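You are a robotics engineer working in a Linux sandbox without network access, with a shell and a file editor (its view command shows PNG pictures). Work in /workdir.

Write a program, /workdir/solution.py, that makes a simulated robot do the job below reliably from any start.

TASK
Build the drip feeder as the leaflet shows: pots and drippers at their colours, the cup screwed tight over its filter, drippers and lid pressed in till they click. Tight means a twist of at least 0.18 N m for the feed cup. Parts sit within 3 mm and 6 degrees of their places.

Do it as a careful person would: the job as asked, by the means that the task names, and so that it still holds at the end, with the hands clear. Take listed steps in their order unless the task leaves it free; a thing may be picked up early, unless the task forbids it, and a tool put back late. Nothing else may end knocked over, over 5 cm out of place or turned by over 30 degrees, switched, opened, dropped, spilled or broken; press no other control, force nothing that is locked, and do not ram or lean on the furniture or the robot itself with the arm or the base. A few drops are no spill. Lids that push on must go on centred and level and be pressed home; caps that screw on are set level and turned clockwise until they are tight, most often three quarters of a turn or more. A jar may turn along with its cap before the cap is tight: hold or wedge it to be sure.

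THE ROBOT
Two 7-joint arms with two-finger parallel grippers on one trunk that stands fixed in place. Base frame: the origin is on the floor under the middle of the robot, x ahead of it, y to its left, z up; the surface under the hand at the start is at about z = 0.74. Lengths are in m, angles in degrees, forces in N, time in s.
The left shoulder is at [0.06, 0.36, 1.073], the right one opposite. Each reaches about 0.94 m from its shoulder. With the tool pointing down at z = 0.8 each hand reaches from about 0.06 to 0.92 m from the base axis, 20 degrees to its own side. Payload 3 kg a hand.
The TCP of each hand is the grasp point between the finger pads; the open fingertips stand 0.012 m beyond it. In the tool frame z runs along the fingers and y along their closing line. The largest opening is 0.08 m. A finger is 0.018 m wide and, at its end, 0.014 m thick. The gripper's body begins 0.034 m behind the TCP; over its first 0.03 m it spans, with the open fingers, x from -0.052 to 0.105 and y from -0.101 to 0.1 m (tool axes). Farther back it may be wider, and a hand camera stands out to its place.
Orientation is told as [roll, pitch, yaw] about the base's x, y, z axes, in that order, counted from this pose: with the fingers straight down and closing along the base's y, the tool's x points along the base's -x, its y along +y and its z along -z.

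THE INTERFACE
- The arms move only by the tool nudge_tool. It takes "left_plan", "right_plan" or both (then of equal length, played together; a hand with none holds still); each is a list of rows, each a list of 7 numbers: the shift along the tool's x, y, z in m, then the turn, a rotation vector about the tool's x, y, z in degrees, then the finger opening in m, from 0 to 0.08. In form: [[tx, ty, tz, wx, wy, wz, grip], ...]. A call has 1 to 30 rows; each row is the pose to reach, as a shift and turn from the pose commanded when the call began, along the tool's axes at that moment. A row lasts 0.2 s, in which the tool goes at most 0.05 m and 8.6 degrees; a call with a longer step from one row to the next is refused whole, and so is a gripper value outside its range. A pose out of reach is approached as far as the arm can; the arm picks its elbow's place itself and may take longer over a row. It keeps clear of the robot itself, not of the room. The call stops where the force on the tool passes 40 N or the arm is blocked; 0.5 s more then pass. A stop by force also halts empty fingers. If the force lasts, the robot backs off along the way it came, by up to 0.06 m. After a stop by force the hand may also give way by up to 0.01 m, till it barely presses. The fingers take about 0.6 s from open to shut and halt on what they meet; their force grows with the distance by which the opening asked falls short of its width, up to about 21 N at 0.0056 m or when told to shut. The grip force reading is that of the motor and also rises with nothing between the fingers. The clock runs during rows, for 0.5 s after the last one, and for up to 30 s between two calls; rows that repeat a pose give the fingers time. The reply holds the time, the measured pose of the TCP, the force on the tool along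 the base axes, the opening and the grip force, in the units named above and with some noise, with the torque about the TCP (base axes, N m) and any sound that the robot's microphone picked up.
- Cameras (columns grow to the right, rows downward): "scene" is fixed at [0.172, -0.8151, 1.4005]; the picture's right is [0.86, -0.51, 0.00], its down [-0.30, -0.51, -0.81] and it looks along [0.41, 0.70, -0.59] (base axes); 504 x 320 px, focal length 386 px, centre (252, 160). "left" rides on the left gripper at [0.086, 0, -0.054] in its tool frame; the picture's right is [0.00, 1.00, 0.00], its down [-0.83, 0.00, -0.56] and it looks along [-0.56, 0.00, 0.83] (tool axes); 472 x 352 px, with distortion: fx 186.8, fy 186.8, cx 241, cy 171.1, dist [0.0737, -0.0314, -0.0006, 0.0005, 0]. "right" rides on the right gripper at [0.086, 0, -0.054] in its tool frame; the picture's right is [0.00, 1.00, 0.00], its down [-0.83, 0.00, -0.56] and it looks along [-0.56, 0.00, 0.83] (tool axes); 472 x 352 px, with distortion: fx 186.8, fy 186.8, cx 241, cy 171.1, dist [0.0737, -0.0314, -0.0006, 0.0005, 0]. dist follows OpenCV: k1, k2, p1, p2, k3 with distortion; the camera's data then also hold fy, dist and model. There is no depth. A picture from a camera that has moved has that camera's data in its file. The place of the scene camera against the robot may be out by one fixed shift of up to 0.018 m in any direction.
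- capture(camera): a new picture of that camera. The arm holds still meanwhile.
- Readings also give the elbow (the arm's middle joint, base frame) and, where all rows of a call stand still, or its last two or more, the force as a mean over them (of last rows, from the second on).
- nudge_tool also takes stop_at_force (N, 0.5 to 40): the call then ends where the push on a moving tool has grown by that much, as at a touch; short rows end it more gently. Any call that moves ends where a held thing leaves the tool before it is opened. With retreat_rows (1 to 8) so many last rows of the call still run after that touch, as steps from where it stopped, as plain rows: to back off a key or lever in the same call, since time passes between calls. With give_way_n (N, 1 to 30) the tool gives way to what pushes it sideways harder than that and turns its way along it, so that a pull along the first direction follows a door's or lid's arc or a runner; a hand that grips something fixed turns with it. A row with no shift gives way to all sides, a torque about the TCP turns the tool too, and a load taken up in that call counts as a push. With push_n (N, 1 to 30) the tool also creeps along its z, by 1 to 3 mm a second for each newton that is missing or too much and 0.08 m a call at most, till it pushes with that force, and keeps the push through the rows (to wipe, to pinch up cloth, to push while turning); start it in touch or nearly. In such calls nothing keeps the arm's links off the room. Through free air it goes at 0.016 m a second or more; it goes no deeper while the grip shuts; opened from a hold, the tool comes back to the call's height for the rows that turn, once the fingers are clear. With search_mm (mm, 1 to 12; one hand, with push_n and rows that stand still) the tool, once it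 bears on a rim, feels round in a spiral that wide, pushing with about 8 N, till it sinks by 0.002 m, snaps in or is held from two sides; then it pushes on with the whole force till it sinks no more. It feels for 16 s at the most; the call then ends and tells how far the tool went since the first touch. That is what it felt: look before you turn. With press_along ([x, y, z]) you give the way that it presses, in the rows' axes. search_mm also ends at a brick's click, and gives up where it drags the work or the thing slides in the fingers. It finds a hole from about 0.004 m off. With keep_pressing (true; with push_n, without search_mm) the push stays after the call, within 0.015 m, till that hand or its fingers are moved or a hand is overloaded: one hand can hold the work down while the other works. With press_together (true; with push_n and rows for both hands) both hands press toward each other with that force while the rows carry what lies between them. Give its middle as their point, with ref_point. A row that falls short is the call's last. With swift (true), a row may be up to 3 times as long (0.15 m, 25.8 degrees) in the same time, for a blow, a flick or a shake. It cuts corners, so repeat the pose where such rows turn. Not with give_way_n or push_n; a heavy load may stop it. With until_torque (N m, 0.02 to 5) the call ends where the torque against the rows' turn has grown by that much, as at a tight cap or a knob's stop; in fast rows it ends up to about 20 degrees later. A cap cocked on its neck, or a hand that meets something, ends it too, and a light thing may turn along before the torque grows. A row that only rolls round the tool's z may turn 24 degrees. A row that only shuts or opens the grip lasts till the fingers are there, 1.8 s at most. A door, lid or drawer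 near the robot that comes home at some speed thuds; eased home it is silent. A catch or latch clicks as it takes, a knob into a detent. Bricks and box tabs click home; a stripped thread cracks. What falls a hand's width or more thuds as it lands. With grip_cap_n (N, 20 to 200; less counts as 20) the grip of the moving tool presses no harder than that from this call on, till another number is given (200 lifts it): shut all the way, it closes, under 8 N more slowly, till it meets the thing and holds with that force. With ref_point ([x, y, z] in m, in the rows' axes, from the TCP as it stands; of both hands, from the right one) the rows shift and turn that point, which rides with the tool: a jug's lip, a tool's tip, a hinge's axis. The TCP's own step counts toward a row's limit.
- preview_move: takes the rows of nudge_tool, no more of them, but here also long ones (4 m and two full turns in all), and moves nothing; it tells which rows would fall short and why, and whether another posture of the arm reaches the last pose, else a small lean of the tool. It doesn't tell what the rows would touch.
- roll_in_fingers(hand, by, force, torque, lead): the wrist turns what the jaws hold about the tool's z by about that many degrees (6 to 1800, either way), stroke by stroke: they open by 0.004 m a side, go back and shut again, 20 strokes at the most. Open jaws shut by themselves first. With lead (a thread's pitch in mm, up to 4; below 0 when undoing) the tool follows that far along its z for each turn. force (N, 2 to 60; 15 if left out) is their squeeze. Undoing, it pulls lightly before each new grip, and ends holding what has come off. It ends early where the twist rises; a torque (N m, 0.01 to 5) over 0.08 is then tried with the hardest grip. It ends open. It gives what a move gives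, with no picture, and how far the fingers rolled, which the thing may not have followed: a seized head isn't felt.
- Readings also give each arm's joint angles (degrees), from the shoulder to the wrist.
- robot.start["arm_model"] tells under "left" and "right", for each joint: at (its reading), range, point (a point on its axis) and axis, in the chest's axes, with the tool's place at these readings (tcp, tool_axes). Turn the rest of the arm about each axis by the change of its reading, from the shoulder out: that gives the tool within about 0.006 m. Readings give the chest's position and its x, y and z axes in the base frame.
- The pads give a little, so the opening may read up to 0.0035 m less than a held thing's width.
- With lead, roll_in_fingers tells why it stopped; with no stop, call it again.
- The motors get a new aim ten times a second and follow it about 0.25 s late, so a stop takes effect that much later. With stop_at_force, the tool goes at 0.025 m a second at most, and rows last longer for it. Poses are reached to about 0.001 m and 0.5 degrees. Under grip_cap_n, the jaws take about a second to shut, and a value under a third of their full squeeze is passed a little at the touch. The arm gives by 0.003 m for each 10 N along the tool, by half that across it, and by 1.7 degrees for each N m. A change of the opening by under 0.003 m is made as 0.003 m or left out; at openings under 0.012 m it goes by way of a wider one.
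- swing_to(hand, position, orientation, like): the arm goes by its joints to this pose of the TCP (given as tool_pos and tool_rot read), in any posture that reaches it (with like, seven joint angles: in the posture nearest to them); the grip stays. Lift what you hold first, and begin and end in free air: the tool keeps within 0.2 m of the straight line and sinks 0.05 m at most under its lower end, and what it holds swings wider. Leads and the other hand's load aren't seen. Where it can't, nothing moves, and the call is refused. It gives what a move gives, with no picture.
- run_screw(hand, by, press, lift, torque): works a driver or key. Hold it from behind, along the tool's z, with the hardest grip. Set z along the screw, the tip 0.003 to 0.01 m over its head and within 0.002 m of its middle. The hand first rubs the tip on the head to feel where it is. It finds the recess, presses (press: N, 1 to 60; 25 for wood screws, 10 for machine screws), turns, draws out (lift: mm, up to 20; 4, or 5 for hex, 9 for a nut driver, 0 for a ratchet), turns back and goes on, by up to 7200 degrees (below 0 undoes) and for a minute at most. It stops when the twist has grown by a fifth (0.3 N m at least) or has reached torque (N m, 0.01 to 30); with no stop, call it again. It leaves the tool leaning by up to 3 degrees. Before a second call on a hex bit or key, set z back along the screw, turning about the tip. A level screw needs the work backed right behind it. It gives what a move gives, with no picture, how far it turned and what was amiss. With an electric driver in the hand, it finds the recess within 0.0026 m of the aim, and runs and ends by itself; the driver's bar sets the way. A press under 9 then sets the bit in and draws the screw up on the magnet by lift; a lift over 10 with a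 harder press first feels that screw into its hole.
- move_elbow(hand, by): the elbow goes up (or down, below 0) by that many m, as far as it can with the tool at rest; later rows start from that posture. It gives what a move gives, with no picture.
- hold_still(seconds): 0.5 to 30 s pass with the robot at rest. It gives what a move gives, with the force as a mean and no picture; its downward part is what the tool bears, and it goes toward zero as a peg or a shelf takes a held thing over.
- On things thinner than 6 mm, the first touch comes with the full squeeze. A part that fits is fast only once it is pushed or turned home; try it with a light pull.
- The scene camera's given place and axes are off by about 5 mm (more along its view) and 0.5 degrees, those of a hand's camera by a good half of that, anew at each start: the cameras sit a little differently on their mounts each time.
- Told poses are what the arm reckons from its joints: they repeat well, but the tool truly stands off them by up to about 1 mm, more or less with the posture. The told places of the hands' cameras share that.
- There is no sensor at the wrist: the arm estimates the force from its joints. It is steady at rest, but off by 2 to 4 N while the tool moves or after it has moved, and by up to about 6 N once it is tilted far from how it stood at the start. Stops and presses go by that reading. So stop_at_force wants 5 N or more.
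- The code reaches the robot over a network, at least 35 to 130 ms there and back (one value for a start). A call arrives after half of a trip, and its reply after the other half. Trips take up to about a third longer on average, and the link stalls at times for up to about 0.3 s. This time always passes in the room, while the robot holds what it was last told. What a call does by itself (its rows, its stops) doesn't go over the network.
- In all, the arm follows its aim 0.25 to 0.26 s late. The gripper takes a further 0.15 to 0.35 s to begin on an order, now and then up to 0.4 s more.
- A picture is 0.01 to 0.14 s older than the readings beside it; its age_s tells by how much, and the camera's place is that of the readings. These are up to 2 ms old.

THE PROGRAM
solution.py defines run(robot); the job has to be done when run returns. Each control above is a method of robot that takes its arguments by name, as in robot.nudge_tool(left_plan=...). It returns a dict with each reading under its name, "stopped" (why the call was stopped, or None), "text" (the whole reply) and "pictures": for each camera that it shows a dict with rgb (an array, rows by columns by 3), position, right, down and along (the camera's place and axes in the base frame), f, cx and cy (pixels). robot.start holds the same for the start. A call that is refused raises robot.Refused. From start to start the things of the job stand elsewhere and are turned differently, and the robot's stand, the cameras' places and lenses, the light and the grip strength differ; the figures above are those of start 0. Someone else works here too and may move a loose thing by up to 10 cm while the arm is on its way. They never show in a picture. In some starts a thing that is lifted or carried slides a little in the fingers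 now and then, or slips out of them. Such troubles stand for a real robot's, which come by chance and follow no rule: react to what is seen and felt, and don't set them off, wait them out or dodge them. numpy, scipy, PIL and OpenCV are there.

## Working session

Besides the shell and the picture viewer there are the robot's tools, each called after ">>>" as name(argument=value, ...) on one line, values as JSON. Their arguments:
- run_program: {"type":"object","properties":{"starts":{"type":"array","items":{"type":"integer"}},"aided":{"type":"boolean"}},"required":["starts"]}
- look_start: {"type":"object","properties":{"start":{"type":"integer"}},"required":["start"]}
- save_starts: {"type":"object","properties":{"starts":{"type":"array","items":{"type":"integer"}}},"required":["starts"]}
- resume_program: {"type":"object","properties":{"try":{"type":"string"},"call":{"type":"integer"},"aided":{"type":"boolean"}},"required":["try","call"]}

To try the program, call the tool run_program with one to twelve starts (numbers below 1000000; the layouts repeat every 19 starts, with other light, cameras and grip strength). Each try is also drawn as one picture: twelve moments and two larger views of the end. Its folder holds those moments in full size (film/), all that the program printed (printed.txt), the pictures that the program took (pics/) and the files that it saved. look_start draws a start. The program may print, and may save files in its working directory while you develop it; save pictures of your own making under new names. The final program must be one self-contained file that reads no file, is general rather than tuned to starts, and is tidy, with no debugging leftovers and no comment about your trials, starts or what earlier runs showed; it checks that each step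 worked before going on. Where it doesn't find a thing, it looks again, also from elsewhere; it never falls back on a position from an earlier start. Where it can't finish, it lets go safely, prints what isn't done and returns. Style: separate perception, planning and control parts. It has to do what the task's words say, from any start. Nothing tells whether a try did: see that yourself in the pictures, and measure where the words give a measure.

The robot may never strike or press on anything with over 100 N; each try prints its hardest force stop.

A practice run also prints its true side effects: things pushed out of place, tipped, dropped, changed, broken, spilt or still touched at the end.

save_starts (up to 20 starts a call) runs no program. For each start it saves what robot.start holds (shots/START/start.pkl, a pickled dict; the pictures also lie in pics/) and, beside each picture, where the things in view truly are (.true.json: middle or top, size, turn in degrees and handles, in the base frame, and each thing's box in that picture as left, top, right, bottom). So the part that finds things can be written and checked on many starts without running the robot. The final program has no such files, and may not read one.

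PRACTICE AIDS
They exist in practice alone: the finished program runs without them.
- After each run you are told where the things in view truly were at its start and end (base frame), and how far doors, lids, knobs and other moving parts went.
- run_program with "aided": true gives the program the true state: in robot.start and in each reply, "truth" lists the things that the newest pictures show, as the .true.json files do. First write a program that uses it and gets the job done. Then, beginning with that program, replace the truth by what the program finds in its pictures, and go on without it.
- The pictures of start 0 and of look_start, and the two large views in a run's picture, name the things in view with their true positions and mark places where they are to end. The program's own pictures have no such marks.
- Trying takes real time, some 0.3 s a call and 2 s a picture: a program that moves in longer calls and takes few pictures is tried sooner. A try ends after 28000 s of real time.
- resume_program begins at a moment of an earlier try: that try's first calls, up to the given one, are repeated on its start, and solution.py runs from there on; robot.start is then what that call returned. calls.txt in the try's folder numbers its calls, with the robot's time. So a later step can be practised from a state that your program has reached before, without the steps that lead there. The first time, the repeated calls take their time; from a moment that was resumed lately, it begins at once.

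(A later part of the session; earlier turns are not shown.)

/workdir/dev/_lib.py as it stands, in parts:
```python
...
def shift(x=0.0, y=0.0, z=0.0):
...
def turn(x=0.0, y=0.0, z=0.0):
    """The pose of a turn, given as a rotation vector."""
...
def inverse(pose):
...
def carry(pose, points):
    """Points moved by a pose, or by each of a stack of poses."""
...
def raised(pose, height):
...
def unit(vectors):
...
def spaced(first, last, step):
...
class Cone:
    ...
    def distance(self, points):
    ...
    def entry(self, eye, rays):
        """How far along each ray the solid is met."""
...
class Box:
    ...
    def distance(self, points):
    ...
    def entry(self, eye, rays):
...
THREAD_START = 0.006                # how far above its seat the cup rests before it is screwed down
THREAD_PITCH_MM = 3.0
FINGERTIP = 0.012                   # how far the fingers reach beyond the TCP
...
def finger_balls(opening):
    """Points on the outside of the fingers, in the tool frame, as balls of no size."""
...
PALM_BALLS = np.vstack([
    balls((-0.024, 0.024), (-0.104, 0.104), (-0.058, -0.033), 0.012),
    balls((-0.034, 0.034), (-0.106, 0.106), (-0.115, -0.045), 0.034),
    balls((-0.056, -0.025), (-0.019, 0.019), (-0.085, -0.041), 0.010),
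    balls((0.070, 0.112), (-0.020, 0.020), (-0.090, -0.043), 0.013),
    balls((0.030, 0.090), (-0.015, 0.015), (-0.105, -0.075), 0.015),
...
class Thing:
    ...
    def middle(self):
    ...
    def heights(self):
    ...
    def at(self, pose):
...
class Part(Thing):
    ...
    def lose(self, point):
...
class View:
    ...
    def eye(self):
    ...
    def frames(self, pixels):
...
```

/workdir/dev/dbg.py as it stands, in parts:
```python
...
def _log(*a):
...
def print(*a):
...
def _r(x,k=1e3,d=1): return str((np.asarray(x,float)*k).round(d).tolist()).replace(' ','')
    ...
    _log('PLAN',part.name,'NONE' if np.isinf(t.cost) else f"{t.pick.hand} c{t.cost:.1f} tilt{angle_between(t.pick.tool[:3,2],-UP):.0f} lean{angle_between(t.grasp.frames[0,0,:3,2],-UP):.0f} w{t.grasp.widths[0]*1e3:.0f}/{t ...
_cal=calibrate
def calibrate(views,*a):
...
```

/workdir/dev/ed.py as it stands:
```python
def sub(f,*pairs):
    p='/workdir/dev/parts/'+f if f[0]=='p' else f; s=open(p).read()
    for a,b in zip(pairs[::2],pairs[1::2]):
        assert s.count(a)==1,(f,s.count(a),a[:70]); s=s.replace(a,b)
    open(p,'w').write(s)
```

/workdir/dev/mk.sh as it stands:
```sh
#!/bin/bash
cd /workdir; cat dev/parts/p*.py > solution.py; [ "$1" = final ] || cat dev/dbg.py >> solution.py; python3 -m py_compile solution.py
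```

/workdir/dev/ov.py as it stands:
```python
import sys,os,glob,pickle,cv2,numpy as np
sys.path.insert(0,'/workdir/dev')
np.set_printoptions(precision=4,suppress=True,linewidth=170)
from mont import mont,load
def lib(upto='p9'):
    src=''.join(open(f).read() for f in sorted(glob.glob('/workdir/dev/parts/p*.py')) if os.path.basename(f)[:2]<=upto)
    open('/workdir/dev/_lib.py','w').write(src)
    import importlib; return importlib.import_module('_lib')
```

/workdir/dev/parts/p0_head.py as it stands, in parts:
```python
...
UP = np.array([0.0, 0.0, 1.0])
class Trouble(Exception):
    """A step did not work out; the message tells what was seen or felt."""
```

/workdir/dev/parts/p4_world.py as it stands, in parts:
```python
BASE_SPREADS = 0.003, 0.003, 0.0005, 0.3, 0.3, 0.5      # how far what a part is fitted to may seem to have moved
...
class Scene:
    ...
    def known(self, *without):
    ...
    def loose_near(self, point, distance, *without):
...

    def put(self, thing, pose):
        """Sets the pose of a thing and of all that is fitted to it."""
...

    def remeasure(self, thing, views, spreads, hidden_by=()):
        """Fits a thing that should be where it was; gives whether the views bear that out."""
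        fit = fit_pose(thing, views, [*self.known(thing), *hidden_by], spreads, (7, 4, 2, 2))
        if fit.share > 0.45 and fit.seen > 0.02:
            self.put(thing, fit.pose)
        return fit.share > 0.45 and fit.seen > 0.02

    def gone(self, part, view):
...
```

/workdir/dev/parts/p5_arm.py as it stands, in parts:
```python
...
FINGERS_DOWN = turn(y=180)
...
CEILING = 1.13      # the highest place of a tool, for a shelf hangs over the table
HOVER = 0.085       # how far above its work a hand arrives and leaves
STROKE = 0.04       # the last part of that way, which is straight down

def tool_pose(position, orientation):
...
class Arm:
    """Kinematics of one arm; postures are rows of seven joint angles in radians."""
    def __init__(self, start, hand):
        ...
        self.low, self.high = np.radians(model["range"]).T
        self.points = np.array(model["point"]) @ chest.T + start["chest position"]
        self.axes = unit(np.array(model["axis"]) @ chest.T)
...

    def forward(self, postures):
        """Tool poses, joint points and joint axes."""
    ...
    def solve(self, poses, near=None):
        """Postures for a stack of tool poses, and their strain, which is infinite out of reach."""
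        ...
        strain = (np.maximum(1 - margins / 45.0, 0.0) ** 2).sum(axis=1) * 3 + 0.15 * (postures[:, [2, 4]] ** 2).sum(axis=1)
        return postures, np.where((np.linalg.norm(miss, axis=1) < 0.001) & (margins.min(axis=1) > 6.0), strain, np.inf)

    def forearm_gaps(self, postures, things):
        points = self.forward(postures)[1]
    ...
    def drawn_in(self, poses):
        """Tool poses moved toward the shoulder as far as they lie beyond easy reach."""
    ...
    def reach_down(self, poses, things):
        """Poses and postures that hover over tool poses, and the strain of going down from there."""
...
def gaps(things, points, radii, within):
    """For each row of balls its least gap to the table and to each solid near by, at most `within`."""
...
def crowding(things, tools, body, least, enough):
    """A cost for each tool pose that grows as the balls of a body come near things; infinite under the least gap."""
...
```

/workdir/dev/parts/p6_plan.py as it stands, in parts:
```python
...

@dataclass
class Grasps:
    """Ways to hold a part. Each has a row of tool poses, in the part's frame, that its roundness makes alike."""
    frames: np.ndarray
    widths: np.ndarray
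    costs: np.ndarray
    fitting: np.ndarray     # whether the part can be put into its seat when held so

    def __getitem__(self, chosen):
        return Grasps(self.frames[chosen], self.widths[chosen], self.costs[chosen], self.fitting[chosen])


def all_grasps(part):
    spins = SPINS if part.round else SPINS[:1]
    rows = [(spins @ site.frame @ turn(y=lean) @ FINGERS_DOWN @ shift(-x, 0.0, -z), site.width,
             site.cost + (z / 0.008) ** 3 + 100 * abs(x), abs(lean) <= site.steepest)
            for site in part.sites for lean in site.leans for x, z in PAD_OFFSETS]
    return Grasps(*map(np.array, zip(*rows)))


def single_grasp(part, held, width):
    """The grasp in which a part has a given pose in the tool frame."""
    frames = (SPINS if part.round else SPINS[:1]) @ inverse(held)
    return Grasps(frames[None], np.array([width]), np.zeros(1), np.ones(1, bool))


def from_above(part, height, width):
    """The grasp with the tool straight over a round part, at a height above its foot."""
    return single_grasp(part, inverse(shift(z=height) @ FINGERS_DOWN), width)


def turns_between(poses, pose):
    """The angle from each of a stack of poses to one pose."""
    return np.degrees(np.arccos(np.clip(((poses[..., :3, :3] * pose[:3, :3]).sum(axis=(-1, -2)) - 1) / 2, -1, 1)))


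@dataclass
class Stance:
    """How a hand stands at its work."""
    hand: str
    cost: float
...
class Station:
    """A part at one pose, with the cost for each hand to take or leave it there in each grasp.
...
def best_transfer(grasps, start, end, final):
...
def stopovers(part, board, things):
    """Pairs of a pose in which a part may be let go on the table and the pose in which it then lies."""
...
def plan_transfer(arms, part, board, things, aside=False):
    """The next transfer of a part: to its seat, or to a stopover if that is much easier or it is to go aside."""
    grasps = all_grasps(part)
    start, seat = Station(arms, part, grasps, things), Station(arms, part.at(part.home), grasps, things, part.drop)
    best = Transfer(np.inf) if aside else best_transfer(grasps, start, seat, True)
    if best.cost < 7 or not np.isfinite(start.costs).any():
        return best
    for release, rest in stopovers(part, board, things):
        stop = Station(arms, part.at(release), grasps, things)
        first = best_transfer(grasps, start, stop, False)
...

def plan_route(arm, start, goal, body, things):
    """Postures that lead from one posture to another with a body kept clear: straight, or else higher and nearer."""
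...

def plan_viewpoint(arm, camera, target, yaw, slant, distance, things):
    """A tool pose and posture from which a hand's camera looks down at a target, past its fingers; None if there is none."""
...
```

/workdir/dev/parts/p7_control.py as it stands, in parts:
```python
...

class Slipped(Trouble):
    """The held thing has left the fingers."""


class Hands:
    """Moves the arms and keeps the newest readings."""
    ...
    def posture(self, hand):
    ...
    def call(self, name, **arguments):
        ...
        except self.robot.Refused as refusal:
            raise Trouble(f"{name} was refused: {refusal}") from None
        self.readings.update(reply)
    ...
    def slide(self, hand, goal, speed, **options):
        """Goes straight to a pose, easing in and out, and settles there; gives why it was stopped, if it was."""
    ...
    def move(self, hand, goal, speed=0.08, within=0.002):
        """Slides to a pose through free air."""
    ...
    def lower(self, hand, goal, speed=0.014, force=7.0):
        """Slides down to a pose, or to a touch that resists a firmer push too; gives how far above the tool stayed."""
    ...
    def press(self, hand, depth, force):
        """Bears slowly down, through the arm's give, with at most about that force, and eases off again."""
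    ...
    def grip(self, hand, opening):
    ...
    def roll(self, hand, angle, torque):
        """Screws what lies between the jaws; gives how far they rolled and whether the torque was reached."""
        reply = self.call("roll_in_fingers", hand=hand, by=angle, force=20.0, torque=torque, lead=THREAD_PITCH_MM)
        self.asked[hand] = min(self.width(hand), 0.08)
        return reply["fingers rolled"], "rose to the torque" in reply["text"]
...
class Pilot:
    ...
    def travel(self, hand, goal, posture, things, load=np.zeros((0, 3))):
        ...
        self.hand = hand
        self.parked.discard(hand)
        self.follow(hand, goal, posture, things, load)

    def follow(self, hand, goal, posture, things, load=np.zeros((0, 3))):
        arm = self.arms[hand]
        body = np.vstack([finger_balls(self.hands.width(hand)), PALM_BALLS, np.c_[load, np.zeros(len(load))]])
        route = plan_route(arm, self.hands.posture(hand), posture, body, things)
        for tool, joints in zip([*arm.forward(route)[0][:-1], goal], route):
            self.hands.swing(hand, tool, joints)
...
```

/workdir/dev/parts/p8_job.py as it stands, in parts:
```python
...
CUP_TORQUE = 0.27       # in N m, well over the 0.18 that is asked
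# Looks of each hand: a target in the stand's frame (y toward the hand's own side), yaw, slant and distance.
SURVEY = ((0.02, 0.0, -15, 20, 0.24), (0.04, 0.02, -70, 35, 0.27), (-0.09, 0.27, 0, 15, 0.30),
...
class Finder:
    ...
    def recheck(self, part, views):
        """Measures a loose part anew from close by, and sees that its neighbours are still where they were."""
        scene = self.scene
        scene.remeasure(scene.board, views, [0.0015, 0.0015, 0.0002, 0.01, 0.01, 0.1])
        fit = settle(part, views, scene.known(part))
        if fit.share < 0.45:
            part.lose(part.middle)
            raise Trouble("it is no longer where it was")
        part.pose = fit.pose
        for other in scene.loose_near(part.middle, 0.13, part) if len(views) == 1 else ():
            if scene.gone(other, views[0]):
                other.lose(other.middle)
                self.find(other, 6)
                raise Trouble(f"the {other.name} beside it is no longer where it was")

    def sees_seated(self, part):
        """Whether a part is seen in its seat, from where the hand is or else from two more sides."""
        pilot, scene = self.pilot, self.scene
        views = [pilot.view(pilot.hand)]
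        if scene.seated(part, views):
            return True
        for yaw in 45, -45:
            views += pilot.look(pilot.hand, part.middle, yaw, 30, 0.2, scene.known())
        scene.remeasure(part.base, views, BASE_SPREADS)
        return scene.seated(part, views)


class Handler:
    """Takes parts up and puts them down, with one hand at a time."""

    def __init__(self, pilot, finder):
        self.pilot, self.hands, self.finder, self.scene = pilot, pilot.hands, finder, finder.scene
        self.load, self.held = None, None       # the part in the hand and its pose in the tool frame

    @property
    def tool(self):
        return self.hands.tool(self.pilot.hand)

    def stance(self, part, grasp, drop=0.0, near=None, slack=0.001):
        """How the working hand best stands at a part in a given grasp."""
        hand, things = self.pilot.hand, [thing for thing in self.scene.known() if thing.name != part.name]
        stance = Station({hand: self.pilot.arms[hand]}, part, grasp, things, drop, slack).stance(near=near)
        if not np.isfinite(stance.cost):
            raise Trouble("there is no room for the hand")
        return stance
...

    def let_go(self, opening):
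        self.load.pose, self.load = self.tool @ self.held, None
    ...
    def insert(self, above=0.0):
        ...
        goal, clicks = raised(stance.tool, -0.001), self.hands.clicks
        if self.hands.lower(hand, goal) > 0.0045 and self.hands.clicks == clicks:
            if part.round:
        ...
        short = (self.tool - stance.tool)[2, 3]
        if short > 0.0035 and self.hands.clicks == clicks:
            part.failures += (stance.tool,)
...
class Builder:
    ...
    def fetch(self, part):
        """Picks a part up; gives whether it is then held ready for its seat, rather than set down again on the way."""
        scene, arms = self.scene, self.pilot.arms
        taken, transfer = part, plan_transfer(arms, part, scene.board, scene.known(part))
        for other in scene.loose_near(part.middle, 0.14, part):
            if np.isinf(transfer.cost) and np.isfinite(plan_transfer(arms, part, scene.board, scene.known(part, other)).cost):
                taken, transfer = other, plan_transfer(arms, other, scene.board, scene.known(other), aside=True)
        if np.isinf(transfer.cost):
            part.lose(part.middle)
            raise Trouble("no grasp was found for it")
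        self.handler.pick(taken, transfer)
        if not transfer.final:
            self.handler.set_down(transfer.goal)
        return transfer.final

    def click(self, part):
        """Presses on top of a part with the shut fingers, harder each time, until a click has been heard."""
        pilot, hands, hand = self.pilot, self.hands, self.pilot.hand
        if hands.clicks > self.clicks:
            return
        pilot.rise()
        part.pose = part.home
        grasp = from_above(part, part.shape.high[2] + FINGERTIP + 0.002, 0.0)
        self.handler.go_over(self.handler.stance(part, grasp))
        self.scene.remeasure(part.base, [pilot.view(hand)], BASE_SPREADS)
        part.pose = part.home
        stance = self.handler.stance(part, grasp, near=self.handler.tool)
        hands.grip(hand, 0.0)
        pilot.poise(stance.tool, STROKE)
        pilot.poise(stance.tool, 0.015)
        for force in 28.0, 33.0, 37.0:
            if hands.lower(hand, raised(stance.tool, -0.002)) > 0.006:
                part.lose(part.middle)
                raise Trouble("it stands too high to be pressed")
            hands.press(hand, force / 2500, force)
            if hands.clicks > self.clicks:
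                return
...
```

```bash
cd /workdir/dev; export OMP_NUM_THREADS=1 OPENBLAS_NUM_THREADS=1; cat > e1.py <<'E'
from ed import sub
sub('p0_head.py','''    """A step did not work out; the message tells what was seen or felt."""
''','''    """A step did not work out; the message tells what was seen or felt."""


class NoWay(Trouble):
    """An arm cannot go to a pose from where it is."""


class Slipped(Trouble):
    """The held thing has left the fingers."""
''')
sub('p7_control.py','''class Slipped(Trouble):
    """The held thing has left the fingers."""


''','',
'raise Trouble(f"{name} was refused','raise NoWay(f"{name} was refused',
'''        self.parked.discard(hand)
        self.follow(hand, goal, posture, things, load)
''','''        self.parked.discard(hand)
        try:
            self.follow(hand, goal, posture, things, load)
        except NoWay:
            self.arms[hand].shunned.append(posture)
            self.follow(hand, *self.arms[hand].rest(), things, load)
            self.follow(hand, goal, posture, things, load)
''',
'''            arm = self.arms[hand]
            tool = tool_pose((0.35, 0.52 * arm.side, 1.08), (0, 0, 0))
            self.follow(hand, tool, arm.solve(tool[None])[0][0], things)
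''','''            self.follow(hand, *self.arms[hand].rest(), things)
''')
sub('p5_arm.py','''STROKE = 0.04 ''','''CLUTTER_Z = 0.81    # about how high the things on the table stand
STROKE = 0.04 ''',
'''        self.points = np.array(model["point"])''','''        self.high[0] = min(self.high[0], np.radians(70.0))      # farther inward the arm meets the trunk
        self.shunned = []                                       # postures to which no way was found
        self.points = np.array(model["point"])''',
'''        return postures, np.where((np.linalg.norm(miss''','''        for posture in self.shunned:
            strain += 8.0 * (np.abs(postures - posture)[:, :5].max(axis=1) < 0.2)
        return postures, np.where((np.linalg.norm(miss''',
'''    def forearm_gaps(''','''    def rest(self):
        """The tool pose and posture in which the arm is out of the way."""
        tool = tool_pose((0.35, 0.52 * self.side, 1.08), (0, 0, 0))
        return tool, self.solve(tool[None])[0][0]

    def lifted(self, postures, height, farthest):
        """Postures with the tool at least so high and at most so far ahead; else with the whole arm tipped back."""
        tools = self.forward(postures)[0]
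        goals = tools.copy()
        goals[:, 2, 3], goals[:, 0, 3] = np.maximum(tools[:, 2, 3], height), np.minimum(tools[:, 0, 3], farthest)
        solved, strain = self.solve(self.drawn_in(goals), postures)
        tipped = postures - np.outer((goals - tools)[:, 2, 3] / 0.5, np.eye(7)[1])
        needed = np.linalg.norm((goals - tools)[:, :3, 3], axis=1) > 0.01
        return np.where(np.isfinite(strain)[:, None], solved, tipped)[needed]

    def forearm_gaps(''')
s=open('parts/p6_plan.py').read()
a=s.index('def plan_route'); b=s.index('def plan_viewpoint')
s=s[:a]+'''@dataclass
class Sweep:
    """A level stroke of the shut fingers, from a stance along a way."""
    stance: Stance
    way: np.ndarray


SWEEP_ATTITUDES = np.array([turn(z=side) @ turn(y=lean) @ turn(z=yaw - side) @ FINGERS_DOWN
                            for lean, side in [(0, 0), *itertools.product((18, 35), range(0, 360, 60))]
                            for yaw in range(0, 360, 30)])


def sweeps_along(arms, part, ahead, length, things):
    """For each hand, its best stroke that pushes a part so far ahead."""
    fingers, skin = finger_balls(0.0), carry(part.pose, part.shape.skin) - part.middle
    body, tools = np.vstack([fingers, PALM_BALLS]), SWEEP_ATTITUDES.copy()
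    tips = carry(tools, fingers[fingers[:, 2] > -0.01, :3])
    in_lane = np.abs(skin @ np.cross(UP, ahead)) < 0.018
    tools[:, :3, 3] = part.middle + np.outer((skin[in_lane] @ ahead).min() - (tips @ ahead).max(axis=1) - 0.004, ahead)
    tools[:, 2, 3] = part.heights[0] + 0.004 - tips[..., 2].min(axis=1)
    way = (length + 0.008) * ahead
    costs = (np.degrees(np.arccos(-tools[:, 2, 2].clip(-1, 1))) / 35) ** 2
    stops = [(share * way, things) for share in np.linspace(0, 1, 7)] + [(way + STROKE * UP, things)]
    for offset, near in stops + [(height * UP, [*things, part]) for height in (0.001, STROKE / 2, STROKE)]:
        live = np.isfinite(costs)
        costs[live] += crowding(near, shift(*offset) @ tools[live], body, 0.002, 0.01) / 4
    tools, costs = tools[np.isfinite(costs)], costs[np.isfinite(costs)]
    for hand, arm in arms.items() if len(tools) else ():
        hovers, postures, strain = arm.reach_down(tools, things)
        total = costs + strain + arm.solve(shift(*way) @ tools, postures)[1]
        best = total.argmin()
        yield Sweep(Stance(hand, total[best], tools[best], 0.0, 0.0, hovers[best], postures[best]), way)


def plan_sweep(arms, part, things):
    """The stroke that best pushes a hemmed-in part to where it can be grasped; None if there is none."""
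    skin, found = carry(raised(part.pose, 0.002), part.shape.skin), []
    for bearing, length in itertools.product(range(0, 360, 15), (0.035, 0.07)):
        ahead = turn(z=bearing)[:3, 0]
        passing = skin + np.outer(spaced(0.0, length, 0.007)[1:], ahead)[:, None]
        scrape = max(0.0, -gaps(things, passing, np.zeros(len(skin)), 0.01).min())
        if scrape < 0.005:
            found += [(sweep.stance.cost + 600 * scrape - 15 * length, sweep)
                      for sweep in sweeps_along(arms, part, ahead, length, things) if np.isfinite(sweep.stance.cost)]
    found = sorted(found, key=lambda entry: entry[0])[:12]
    found = [(cost + min(grasp_cost(arms, part.at(shift(*sweep.way) @ part.pose), things), 20.0), sweep)
             for cost, sweep in found]
    return min(found, key=lambda entry: entry[0])[1] if found else None


def plan_route(arm, start, goal, body, things):
    """Postures that lead from one posture to another with a body kept clear: straight, or else higher and nearer."""
    routes = []
    for height, farthest in [(0.0, 1.0), *itertools.product((0.92, 0.97, 1.02, 1.07, 1.11), (1.0, 0.62, 0.5))]:
        corners = np.array([start, *arm.lifted(np.array([start, goal]), height, farthest), goal])
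        postures = np.vstack([np.linspace(a, b, 6 + int(12 * np.abs(b - a).max())) for a, b in itertools.pairwise(corners)])
        tools = arm.forward(postures)[0]
        centres, way = carry(tools, body[:, :3]), tools[:, :3, 3]
        room = np.min([gaps(things, centres, body[:, 3], 0.04).min(axis=1), arm.forearm_gaps(postures, things),
                       CEILING + 0.07 - way[:, 2]], axis=0)
        headroom = (centres[..., 2] - body[:, 3]).min(axis=1) - CLUTTER_Z
        # Near its ends a route needs little more room than they have themselves.
        away, cost = np.linalg.norm(way[:, None] - way[[0, -1]], axis=2), 0.05 * (len(corners) - 2)
        for weight, had in (100, room), (15, headroom):
            wanted = (had[[0, -1]] - 0.2 * np.abs(had[[0, -1]]) + 0.3 * away).min(axis=1)
            cost += weight * np.maximum(np.minimum(wanted, 0.04) - had, 0.0).max()
        if room.min() >= min(0.005, room[[0, -1]].min() - 0.002):
            routes.append((cost + np.linalg.norm(np.diff(way, axis=0), axis=1).sum(), corners))
        if cost == 0:
            break
    if not routes:
        raise NoWay("no clear way was found for the arm")
    legs = itertools.pairwise(min(routes, key=lambda route: route[0])[1])
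    return np.vstack([np.linspace(a, b, 2 + int(np.abs(b - a)[:6].max() / 0.9))[1:] for a, b in legs])


'''+s[b:]
open('parts/p6_plan.py','w').write(s)
sub('p6_plan.py','''@dataclass
class Transfer:''','''def grasp_cost(arms, part, things):
    """The cost of the easiest grasp of a part."""
    grasps = all_grasps(part)
    return (Station(arms, part, grasps, things).costs.min(axis=(0, 2)) + grasps.costs).min()


@dataclass
class Transfer:''',
'''    start, seat = Station(arms, part, grasps, things), Station(arms, part.at(part.home), grasps, things, part.drop)
    best = Transfer(np.inf) if aside else best_transfer(grasps, start, seat, True)
    if best.cost < 7 or not np.isfinite(start.costs).any():
        return best
    for release, rest in stopovers(part, board, things):
''','''    start, best = Station(arms, part, grasps, things), Transfer(np.inf)
    if not np.isfinite(start.costs).any():
        return best
    if not aside:
        seat = Station(arms, part.at(part.home), grasps, things, part.drop)
        best = best_transfer(grasps, start, seat, True)
    for release, rest in stopovers(part, board, things) if best.cost > 7 else ():
''')
sub('p4_world.py','''spreads, (7, 4, 2, 2))
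        if fit.share > 0.45 and fit.seen > 0.02:
            self.put(thing, fit.pose)
        return fit.share > 0.45 and fit.seen > 0.02
''','''spreads, (7, 4, 2, 2), bare=0.5)
        seen = fit.share > 0.38 and fit.seen > 0.02
        if seen:
            self.put(thing, fit.pose)
        return seen
''',
'''    def put(self, thing, pose):''','''    def in_the_way(self, part):
        """The loose things that lie in or just over a part's seat."""
        points = np.vstack([carry(raised(part.home, height), part.shape.skin) for height in (0.0, 0.015, 0.03)])
        return [other for other in self.loose_near(part.at(part.home).middle, part.shape.reach + 0.03, part)
                if other.shape.distance(carry(inverse(other.pose), points)).min() < 0.002]

    def put(self, thing, pose):''')
sub('p8_job.py',
'''    def stance(self, part, grasp, drop=0.0, near=None, slack=0.001):
        """How the working hand best stands at a part in a given grasp."""
        hand, things = self.pilot.hand, [thing for thing in self.scene.known() if thing.name != part.name]
        stance = Station({hand: self.pilot.arms[hand]}, part, grasp, things, drop, slack).stance(near=near)
        if not np.isfinite(stance.cost):
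''','''    def stance(self, part, grasp, drop=0.0, near=None, slack=0.001, either=False):
        """How the working hand, or either hand, best stands at a part in a given grasp."""
        arms = {hand: arm for hand, arm in self.pilot.arms.items() if either or hand == self.pilot.hand}
        things = [thing for thing in self.scene.known() if thing.name != part.name]
        station = Station(arms, part, grasp, things, drop, slack)
        stance = min((station.stance(number, near=near) for number in range(len(arms))),
                     key=lambda stance: stance.cost + 2.0 * (stance.hand != self.pilot.hand))
        if not np.isfinite(stance.cost):
''',
'''    def let_go(self, opening):''','''    def push(self, part, sweep):
        """Pushes a part along the surface with the shut fingers."""
        hands, hand, planned_at = self.hands, sweep.stance.hand, part.middle
        self.go_over(sweep.stance)
        hands.grip(hand, 0.0)
        self.finder.recheck(part, [self.pilot.view(hand)])
        if np.linalg.norm(part.middle - planned_at) > 0.008:
            raise Trouble("it lies elsewhere than it seemed to")
        start = shift(*(part.middle - planned_at)) @ sweep.stance.tool
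        part.lose(part.middle + sweep.way)
        self.pilot.poise(start, STROKE)
        if hands.lower(hand, start) < 0.003:
            hands.slide(hand, shift(*sweep.way) @ raised(self.tool, 0.001), 0.015, stop_at_force=8.0)
            hands.move(hand, shift(*-0.004 * unit(sweep.way)) @ self.tool, 0.03)
        self.pilot.rise()

    def come_over(self, part, grasp, above, opening):
        """Brings an empty hand over a part that sits on its seat; gives the tool pose for a grasp of it."""
        self.pilot.rise()
        part.pose = raised(part.home, above)
        self.go_over(self.stance(part, grasp, either=True))
        self.scene.remeasure(part.base, [self.pilot.view(self.pilot.hand)], BASE_SPREADS)
        part.pose = raised(part.home, above)
        tool = self.stance(part, grasp, near=self.tool).tool
        self.hands.grip(self.pilot.hand, opening)
        self.pilot.poise(tool, STROKE)
        return tool

    def let_go(self, opening):''',
'''        if self.hands.lower(hand, goal) > 0.0045 and''','''        leeway = np.clip(0.35 * part.depth, 0.004, 0.006)
        if self.hands.lower(hand, goal) > leeway + 0.001 and''',
'if short > 0.0035 and','if short > leeway and',
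'''        scene, arms = self.scene, self.pilot.arms
        taken, transfer = part, plan_transfer(arms, part, scene.board, scene.known(part))
        for other in scene.loose_near(part.middle, 0.14, part):
            if np.isinf(transfer.cost) and np.isfinite(plan_transfer(arms, part, scene.board, scene.known(part, other)).cost):
                taken, transfer = other, plan_transfer(arms, other, scene.board, scene.known(other), aside=True)
        if np.isinf(transfer.cost):
            part.lose(part.middle)
            raise Trouble("no grasp was found for it")
        self.handler.pick(taken, transfer)
        if not transfer.final:
            self.handler.set_down(transfer.goal)
        return transfer.final

    def click(self, part):
        """Presses on top of a part with the shut fingers, harder each time, until a click has been heard."""
        pilot, hands, hand = self.pilot, self.hands, self.pilot.hand
        if hands.clicks > self.clicks:
            return
        pilot.rise()
        part.pose = part.home
        grasp = from_above(part, part.shape.high[2] + FINGERTIP + 0.002, 0.0)
        self.handler.go_over(self.handler.stance(part, grasp))
        self.scene.remeasure(part.base, [pilot.view(hand)], BASE_SPREADS)
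        part.pose = part.home
        stance = self.handler.stance(part, grasp, near=self.handler.tool)
        hands.grip(hand, 0.0)
        pilot.poise(stance.tool, STROKE)
        pilot.poise(stance.tool, 0.015)
        for force in 28.0, 33.0, 37.0:
            if hands.lower(hand, raised(stance.tool, -0.002)) > 0.006:
                part.lose(part.middle)
                raise Trouble("it stands too high to be pressed")
            hands.press(hand, force / 2500, force)
''','''        scene = self.scene
        if self.put_aside(scene.in_the_way(part)):
            return False
        transfer = plan_transfer(self.pilot.arms, part, scene.board, scene.known(part))
        if np.isinf(transfer.cost):
            self.free(part)
            return False
        self.handler.pick(part, transfer)
        if not transfer.final:
            self.handler.set_down(transfer.goal)
        return transfer.final

    def put_aside(self, parts):
        """Moves the first of some loose parts that can be grasped to a free place; gives whether there was one."""
        for part in parts:
            transfer = plan_transfer(self.pilot.arms, part, self.scene.board, self.scene.known(part), aside=True)
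            if np.isfinite(transfer.cost):
                self.handler.pick(part, transfer)
                self.handler.set_down(transfer.goal)
                return True
        return False

    def free(self, part):
        """Makes room for the hand round a part: by moving a neighbour, or else by pushing the part into the open."""
        scene, arms = self.scene, self.pilot.arms
        near = scene.loose_near(part.middle, 0.12, part)
        if self.put_aside(other for other in near if grasp_cost(arms, part, scene.known(part, other)) < 10):
            return
        sweep = plan_sweep(arms, part, scene.known(part))
        if sweep is not None:
            self.handler.push(part, sweep)
        elif not self.put_aside(near):
            part.lose(part.middle)
            raise Trouble("no grasp was found for it")

    def click(self, part):
        """Presses on top of a part with the shut fingers, harder each time, until a click has been heard."""
        pilot, hands = self.pilot, self.hands
        if hands.clicks > self.clicks:
            return
        tool = self.handler.come_over(part, from_above(part, part.shape.high[2] + FINGERTIP + 0.002, 0.0), 0.0, 0.0)
        pilot.poise(tool, 0.015)
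        for force in 28.0, 33.0, 37.0:
            if hands.lower(pilot.hand, raised(tool, -0.002)) > 0.007:
                part.lose(part.middle)
                raise Trouble("it stands too high to be pressed")
            hands.press(pilot.hand, force / 2500, force)
''',
'''        pilot, hands, hand = self.pilot, self.hands, self.pilot.hand
        part.pose = raised(part.home, THREAD_START)
        grasp = from_above(part, part.sites[0].frame[2, 3] + 0.002, part.sites[0].width)
        if np.linalg.norm(self.handler.tool[:3, 3] - carry(part.pose, grasp.frames[0, 0, :3, 3])) > 0.01:
            stance = self.handler.stance(part, grasp)
            self.handler.go_over(stance)
            hands.grip(hand, stance.opening)
            pilot.poise(stance.tool, STROKE)
        pilot.poise(self.handler.stance(part, grasp, near=self.handler.tool).tool, 0.0)
        tight, most = False, self.turned + 1440
        while not tight and self.turned < most:
            rolled, tight = hands.roll(hand, 360, CUP_TORQUE)
            self.turned += max(rolled, 30.0)
        hands.grip(hand, 0.075)
        part.pose = part.home
        if not tight:
''','''        pilot, hands = self.pilot, self.hands
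        part.pose = raised(part.home, THREAD_START)
        grasp = from_above(part, part.sites[0].frame[2, 3] + 0.002, part.sites[0].width)
        if np.linalg.norm(self.handler.tool[:3, 3] - carry(part.pose, grasp.frames[0, 0, :3, 3])) > 0.012:
            self.handler.come_over(part, grasp, THREAD_START, 0.075)
        pilot.poise(self.handler.stance(part, grasp, near=self.handler.tool).tool, 0.0)
        tight, most = False, self.turned + 1440
        while not tight and self.turned < most:
            rolled, tight = hands.roll(pilot.hand, 360, CUP_TORQUE)
            self.turned += max(rolled, 30.0)
        cocked = self.turned < LEAST_TURN
        if cocked:
            hands.roll(pilot.hand, -self.turned - 120, 3 * CUP_TORQUE)
            self.turned = 0.0
        hands.grip(pilot.hand, 0.075)
        if cocked:
            raise Trouble("it became tight too soon and was undone again")
        part.pose = part.home
        if not tight:
''',
'''# Looks of each hand''','''LEAST_TURN = 270        # a cup that is tight after less than this sits cocked on its thread
# Looks of each hand''')
sub('p7_control.py','force=20.0, torque=torque, lead=THREAD_PITCH_MM)','force=20.0, torque=torque,\n                          lead=float(np.sign(angle) * THREAD_PITCH_MM))')
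sub('dbg.py','_cal=calibrate','''_ps=plan_sweep
def plan_sweep(arms,part,*a):
    t0=_t.time(); s=_ps(arms,part,*a); _log('SWEEP',part.name,None if s is None else (s.stance.hand,round(s.stance.cost,1),_r(s.stance.tool[:3,3]),_r(s.stance.tool[:3,2],1,2),_r(s.way)),f'{_t.time()-t0:.1f}s'); return s
_pr=plan_route
def plan_route(arm,start,goal,body,things):
    try: return _pr(arm,start,goal,body,things)
    except Trouble: _log('  NOROUTE',_r(np.degrees(start),1,0),_r(np.degrees(goal),1,0)); raise
_sw=Hands.swing
def _swg(self,hand,goal,posture):
    try: _sw(self,hand,goal,posture)
    except Trouble as e: _log('  NOSWING',hand,e,_r(np.degrees(self.posture(hand)),1,0),_r(np.degrees(posture),1,0)); raise
    d=np.degrees(np.abs(self.posture(hand)-posture)).max()
    if d>12: _log('  posture off',hand,_r(np.degrees(self.posture(hand)),1,0),_r(np.degrees(posture),1,0))
Hands.swing=_swg
_cal=calibrate''')
E
python3 e1.py && ./mk.sh && cat > r5.py <<'E'
from rp import *
import time
R=Run('019_start47'); es=[e for e in R.rec if e['kind']=='search' and e['name']=='red dripper']
arms={h:L.Arm(R.d['start'],h) for h in L.HANDS}; ims=[]
for e in es[:3]:
    e['pose']=e['found']; p,vs,others=R.get(e); t0=time.time(); s=L.plan_sweep(arms,p,others)
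    print(None if s is None else (s.stance.hand,round(s.stance.cost,1),r(s.stance.tool[:3,3]),r(s.stance.tool[:3,2],1,2),r(s.stance.tool[:3,1],1,2),r(s.way),L.grasp_cost(arms,p.at(L.shift(*s.way)@p.pose),others)),time.time()-t0)
R=Run('019_start46'); e=[e for e in R.rec if e['kind']=='settle' and e['name']=='green dripper'][-1]
p,vs,others=R.get(e); arms={h:L.Arm(R.d['start'],h) for h in L.HANDS}
body=np.vstack([L.finger_balls(.013),L.PALM_BALLS]); t0=time.time()
q=L.plan_route(arms['right'],np.radians([19,15,-16,142,45,5,95]),np.radians([62,29,-3,112,-16,44,-154]),body,others); print(np.degrees(q).round(),arms['right'].forward(q)[0][:,:3,3],time.time()-t0)
E
python3 r5.py
```

```text
None 0.16400957107543945
None 0.28919219970703125
None 0.2869713306427002
[[  19.    3.  -16.  142.   45.    5.   95.]
 [  40.   11.   -9.  126.   15.   31.  -31.]
 [  62.   18.   -2.  110.  -14.   57. -157.]
 [  62.   29.   -3.  112.  -16.   44. -154.]] [[ 0.6116 -0.3816  0.97  ]
 [ 0.5649 -0.0443  0.9666]
 [ 0.3911  0.1451  0.97  ]
 [ 0.3911  0.1451  0.8522]] 0.12021017074584961
```

```bash
cd /workdir/dev; export OMP_NUM_THREADS=1 OPENBLAS_NUM_THREADS=1; cat > r5.py <<'E'
from rp import *
import time
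R=Run('019_start47'); es=[e for e in R.rec if e['kind']=='search' and e['name']=='red dripper']
arms={h:L.Arm(R.d['start'],h) for h in L.HANDS}; ims=[]
e=es[1]; e['pose']=e['found']; p,vs,others=R.get(e)
for o in others: print(o.name,r(o.middle,1,3))
skin=L.carry(L.raised(p.pose,.002),p.shape.skin); fingers=L.finger_balls(0.); body=np.vstack([fingers,L.PALM_BALLS])
for b in range(0,360,15):
    ahead=L.turn(z=b)[:3,0]; passing=skin+np.outer(L.spaced(0,.035,.007)[1:],ahead)[:,None]
    sc=-L.gaps(others,passing,np.zeros(len(skin)),.01).min()
    if sc>.005: continue
    sk=L.carry(p.pose,p.shape.skin)-p.middle; tools=L.SWEEP_ATTITUDES.copy(); tips=L.carry(tools,fingers[fingers[:,2]>-.01,:3]); lane=np.abs(sk@np.cross(L.UP,ahead))<.018
    tools[:,:3,3]=p.middle+np.outer((sk[lane]@ahead).min()-(tips@ahead).max(1)-.004,ahead); tools[:,2,3]=p.heights[0]+.004-tips[...,2].min(1)
    g=lambda bd,s:L.gaps(others,L.carry(L.shift(*s*ahead)@tools,bd[:,:3]),bd[:,3],.02).min(1)
    f=np.minimum(g(fingers,0),g(fingers,.04)); h=np.minimum(g(L.PALM_BALLS,0),g(L.PALM_BALLS,.04))
    print(b,r(sc),'fingers',r(f.max()),'palm',r(h.max()),'both',r(np.minimum(f,h).max()))
E
python3 r5.py
```

```text
stand [0.604,-0.099,0.807]
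board [0.659,-0.098,0.757]
leaflet [0.892,0.158,0.87]
red pot [0.58,-0.014,0.795]
green pot [0.58,-0.099,0.795]
yellow pot [0.58,-0.184,0.795]
rail [0.629,-0.099,0.87]
green dripper [0.55,-0.463,0.753]
yellow dripper [0.639,-0.32,0.772]
filter [0.646,0.188,0.764]
cup [0.643,-0.516,0.784]
lid [0.728,0.15,0.764]
135 -0.3 fingers 0.6 palm 16.5 both -2.4
150 -2.2 fingers 2.5 palm 16.5 both 1.8
165 -2.2 fingers 1.5 palm 16.5 both 1.0
180 -2.2 fingers 1.1 palm 16.5 both 0.6
195 -2.2 fingers 0.8 palm 13.7 both 0.8
210 -2.2 fingers -1.4 palm 12.8 both -4.8
225 -2.2 fingers -5.4 palm 15.2 both -5.4
240 3.1 fingers -5.5 palm 16.0 both -6.8
300 3.0 fingers 0.7 palm 16.5 both -0.3
315 -0.6 fingers 1.1 palm 16.5 both 0.3
330 1.8 fingers 2.4 palm 16.5 both 1.3
```

```bash
cd /workdir/dev; export OMP_NUM_THREADS=1 OPENBLAS_NUM_THREADS=1; cat > e1.py <<'E'
from ed import sub
sub('p6_plan.py','''def sweeps_along(arms, part, ahead, length, things):
    """For each hand, its best stroke that pushes a part so far ahead."""
    fingers, skin = finger_balls(0.0), carry(part.pose, part.shape.skin) - part.middle
''','''def sweeps_along(arms, part, ahead, aside, length, things):
    """For each hand, its best stroke that pushes a part so far ahead, on a line a little aside of its middle."""
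    aim = part.middle + aside * np.cross(UP, ahead)
    fingers, skin = finger_balls(0.0), carry(part.pose, part.shape.skin) - aim
''',
'tools[:, :3, 3] = part.middle + np.outer(','tools[:, :3, 3] = aim + np.outer(',
'''        if scrape < 0.005:
            found += [(sweep.stance.cost + 600 * scrape - 15 * length, sweep)
                      for sweep in sweeps_along(arms, part, ahead, length, things) if np.isfinite(sweep.stance.cost)]
''','''        for aside in (0.0, 0.005, -0.005, 0.01, -0.01) if scrape < 0.005 else ():
            found += [(sweep.stance.cost + 600 * scrape + 200 * abs(aside) - 15 * length, sweep)
                      for sweep in sweeps_along(arms, part, ahead, aside, length, things) if np.isfinite(sweep.stance.cost)]
''','body, 0.002, 0.01) / 4','body, 0.001, 0.008) / 2')
E
python3 e1.py && ./mk.sh && cat > r5.py <<'E'
from rp import *
import time
R=Run('019_start47'); es=[e for e in R.rec if e['kind']=='search' and e['name']=='red dripper']
arms={h:L.Arm(R.d['start'],h) for h in L.HANDS}; ims=[]
for e in es[:3]:
    e['pose']=e['found']; p,vs,others=R.get(e); t0=time.time(); s=L.plan_sweep(arms,p,others)
    print(None if s is None else (s.stance.hand,round(s.stance.cost,1),r(s.stance.tool[:3,3]),r(s.stance.tool[:3,2],1,2),r(s.stance.tool[:3,1],1,2),r(s.way),L.grasp_cost(arms,p.at(L.shift(*s.way)@p.pose),others)),time.time()-t0)
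E
python3 r5.py
```

```text
('left', np.float64(1.4), '[599.7,134.8,769.9]', '[-0.31,0.0,-0.95]', '[-0.48,0.87,0.15]', '[21.5,-37.2,0.0]', np.float64(inf)) 3.105844020843506
('left', np.float64(1.8), '[669.4,85.6,769.9]', '[0.15,-0.27,-0.95]', '[0.84,-0.46,0.27]', '[-75.3,20.2,0.0]', np.float64(0.49160676318465085)) 7.689708232879639
('left', np.float64(1.9), '[669.7,85.9,769.8]', '[0.15,-0.27,-0.95]', '[0.84,-0.46,0.27]', '[-75.3,20.2,0.0]', np.float64(0.498699648107192)) 7.697962999343872
```

```bash
cd /workdir/dev; export OMP_NUM_THREADS=1 OPENBLAS_NUM_THREADS=1; cat > e1.py <<'E'
s=open('parts/p6_plan.py').read()
a=s.index('def sweeps_along'); b=s.index('def plan_route')
s=s[:a]+'''def sweeps_along(arms, part, ahead, length, things):
    """For each hand, its best stroke that pushes a part so far ahead, on a line through or near its middle."""
    fingers, across, way = finger_balls(0.0), np.cross(UP, ahead), (length + 0.008) * ahead
    body, skin = np.vstack([fingers, PALM_BALLS]), carry(part.pose, part.shape.skin) - part.middle
    tips, starts, costs = carry(SWEEP_ATTITUDES, fingers[fingers[:, 2] > -0.01, :3]), [], []
    for aside in 0.0, 0.005, -0.005, 0.01, -0.01:
        behind = (skin[np.abs(skin @ across - aside) < 0.018] @ ahead).min() - (tips @ ahead).max(axis=1) - 0.004
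        starts.append(shift(*(part.middle + aside * across)) @ SWEEP_ATTITUDES)
        starts[-1][:, :3, 3] += np.outer(behind, ahead)
        starts[-1][:, 2, 3] = part.heights[0] + 0.004 - tips[..., 2].min(axis=1)
        costs.append(200 * abs(aside) + 6 * (1 + SWEEP_ATTITUDES[:, 2, 2]))
    tools, costs = np.vstack(starts), np.concatenate(costs)
    stops = [(share * way, things) for share in np.linspace(0, 1, 7)] + [(way + STROKE * UP, things)]
    for offset, near in stops + [(height * UP, [*things, part]) for height in (0.001, STROKE / 2, STROKE)]:
        live = np.isfinite(costs)
        costs[live] += crowding(near, shift(*offset) @ tools[live], body, 0.001, 0.008) / 2
    chosen = np.argsort(costs)[:min(60, np.isfinite(costs).sum())]
    for hand, arm in arms.items() if len(chosen) else ():
        hovers, postures, strain = arm.reach_down(tools[chosen], things)
        total = costs[chosen] + strain + arm.solve(shift(*way) @ tools[chosen], postures)[1]
        best = total.argmin()
        if np.isfinite(total[best]):
            yield Sweep(Stance(hand, total[best], tools[chosen][best], 0.0, 0.0, hovers[best], postures[best]), way)


def plan_sweep(arms, part, things):
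    """The stroke that best pushes a hemmed-in part to where it can be grasped; None if there is none."""
    skin, found = carry(raised(part.pose, 0.002), part.shape.skin), [(np.inf, None)]
    for bearing, length in itertools.product(range(0, 360, 15), (0.035, 0.07)):
        ahead = turn(z=bearing)[:3, 0]
        passing = skin + np.outer(spaced(0.0, length, 0.007)[1:], ahead)[:, None]
        scrape = max(0.0, -gaps(things, passing, np.zeros(len(skin)), 0.01).min())
        sweeps = list(sweeps_along(arms, part, ahead, length, things)) if scrape < 0.005 else []
        if sweeps:
            after = 600 * scrape - 15 * length + grasp_cost(arms, part.at(shift(*length * ahead) @ part.pose), things)
            found += [(sweep.stance.cost + after, sweep) for sweep in sweeps]
    return min(found, key=lambda entry: entry[0])[1]


'''+s[b:]
open('parts/p6_plan.py','w').write(s)
E
python3 e1.py && ./mk.sh && python3 r5.py
```

```text
('left', np.float64(3.4), '[599.7,134.8,769.9]', '[-0.31,0.0,-0.95]', '[-0.48,0.87,0.15]', '[21.5,-37.2,0.0]', np.float64(inf)) 1.8200702667236328
('left', np.float64(2.9), '[669.4,85.6,769.9]', '[0.15,-0.27,-0.95]', '[0.84,-0.46,0.27]', '[-75.3,20.2,0.0]', np.float64(0.49160676318465085)) 5.922584533691406
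('left', np.float64(3.0), '[669.7,85.9,769.8]', '[0.15,-0.27,-0.95]', '[0.84,-0.46,0.27]', '[-75.3,20.2,0.0]', np.float64(0.498699648107192)) 5.996314525604248
```

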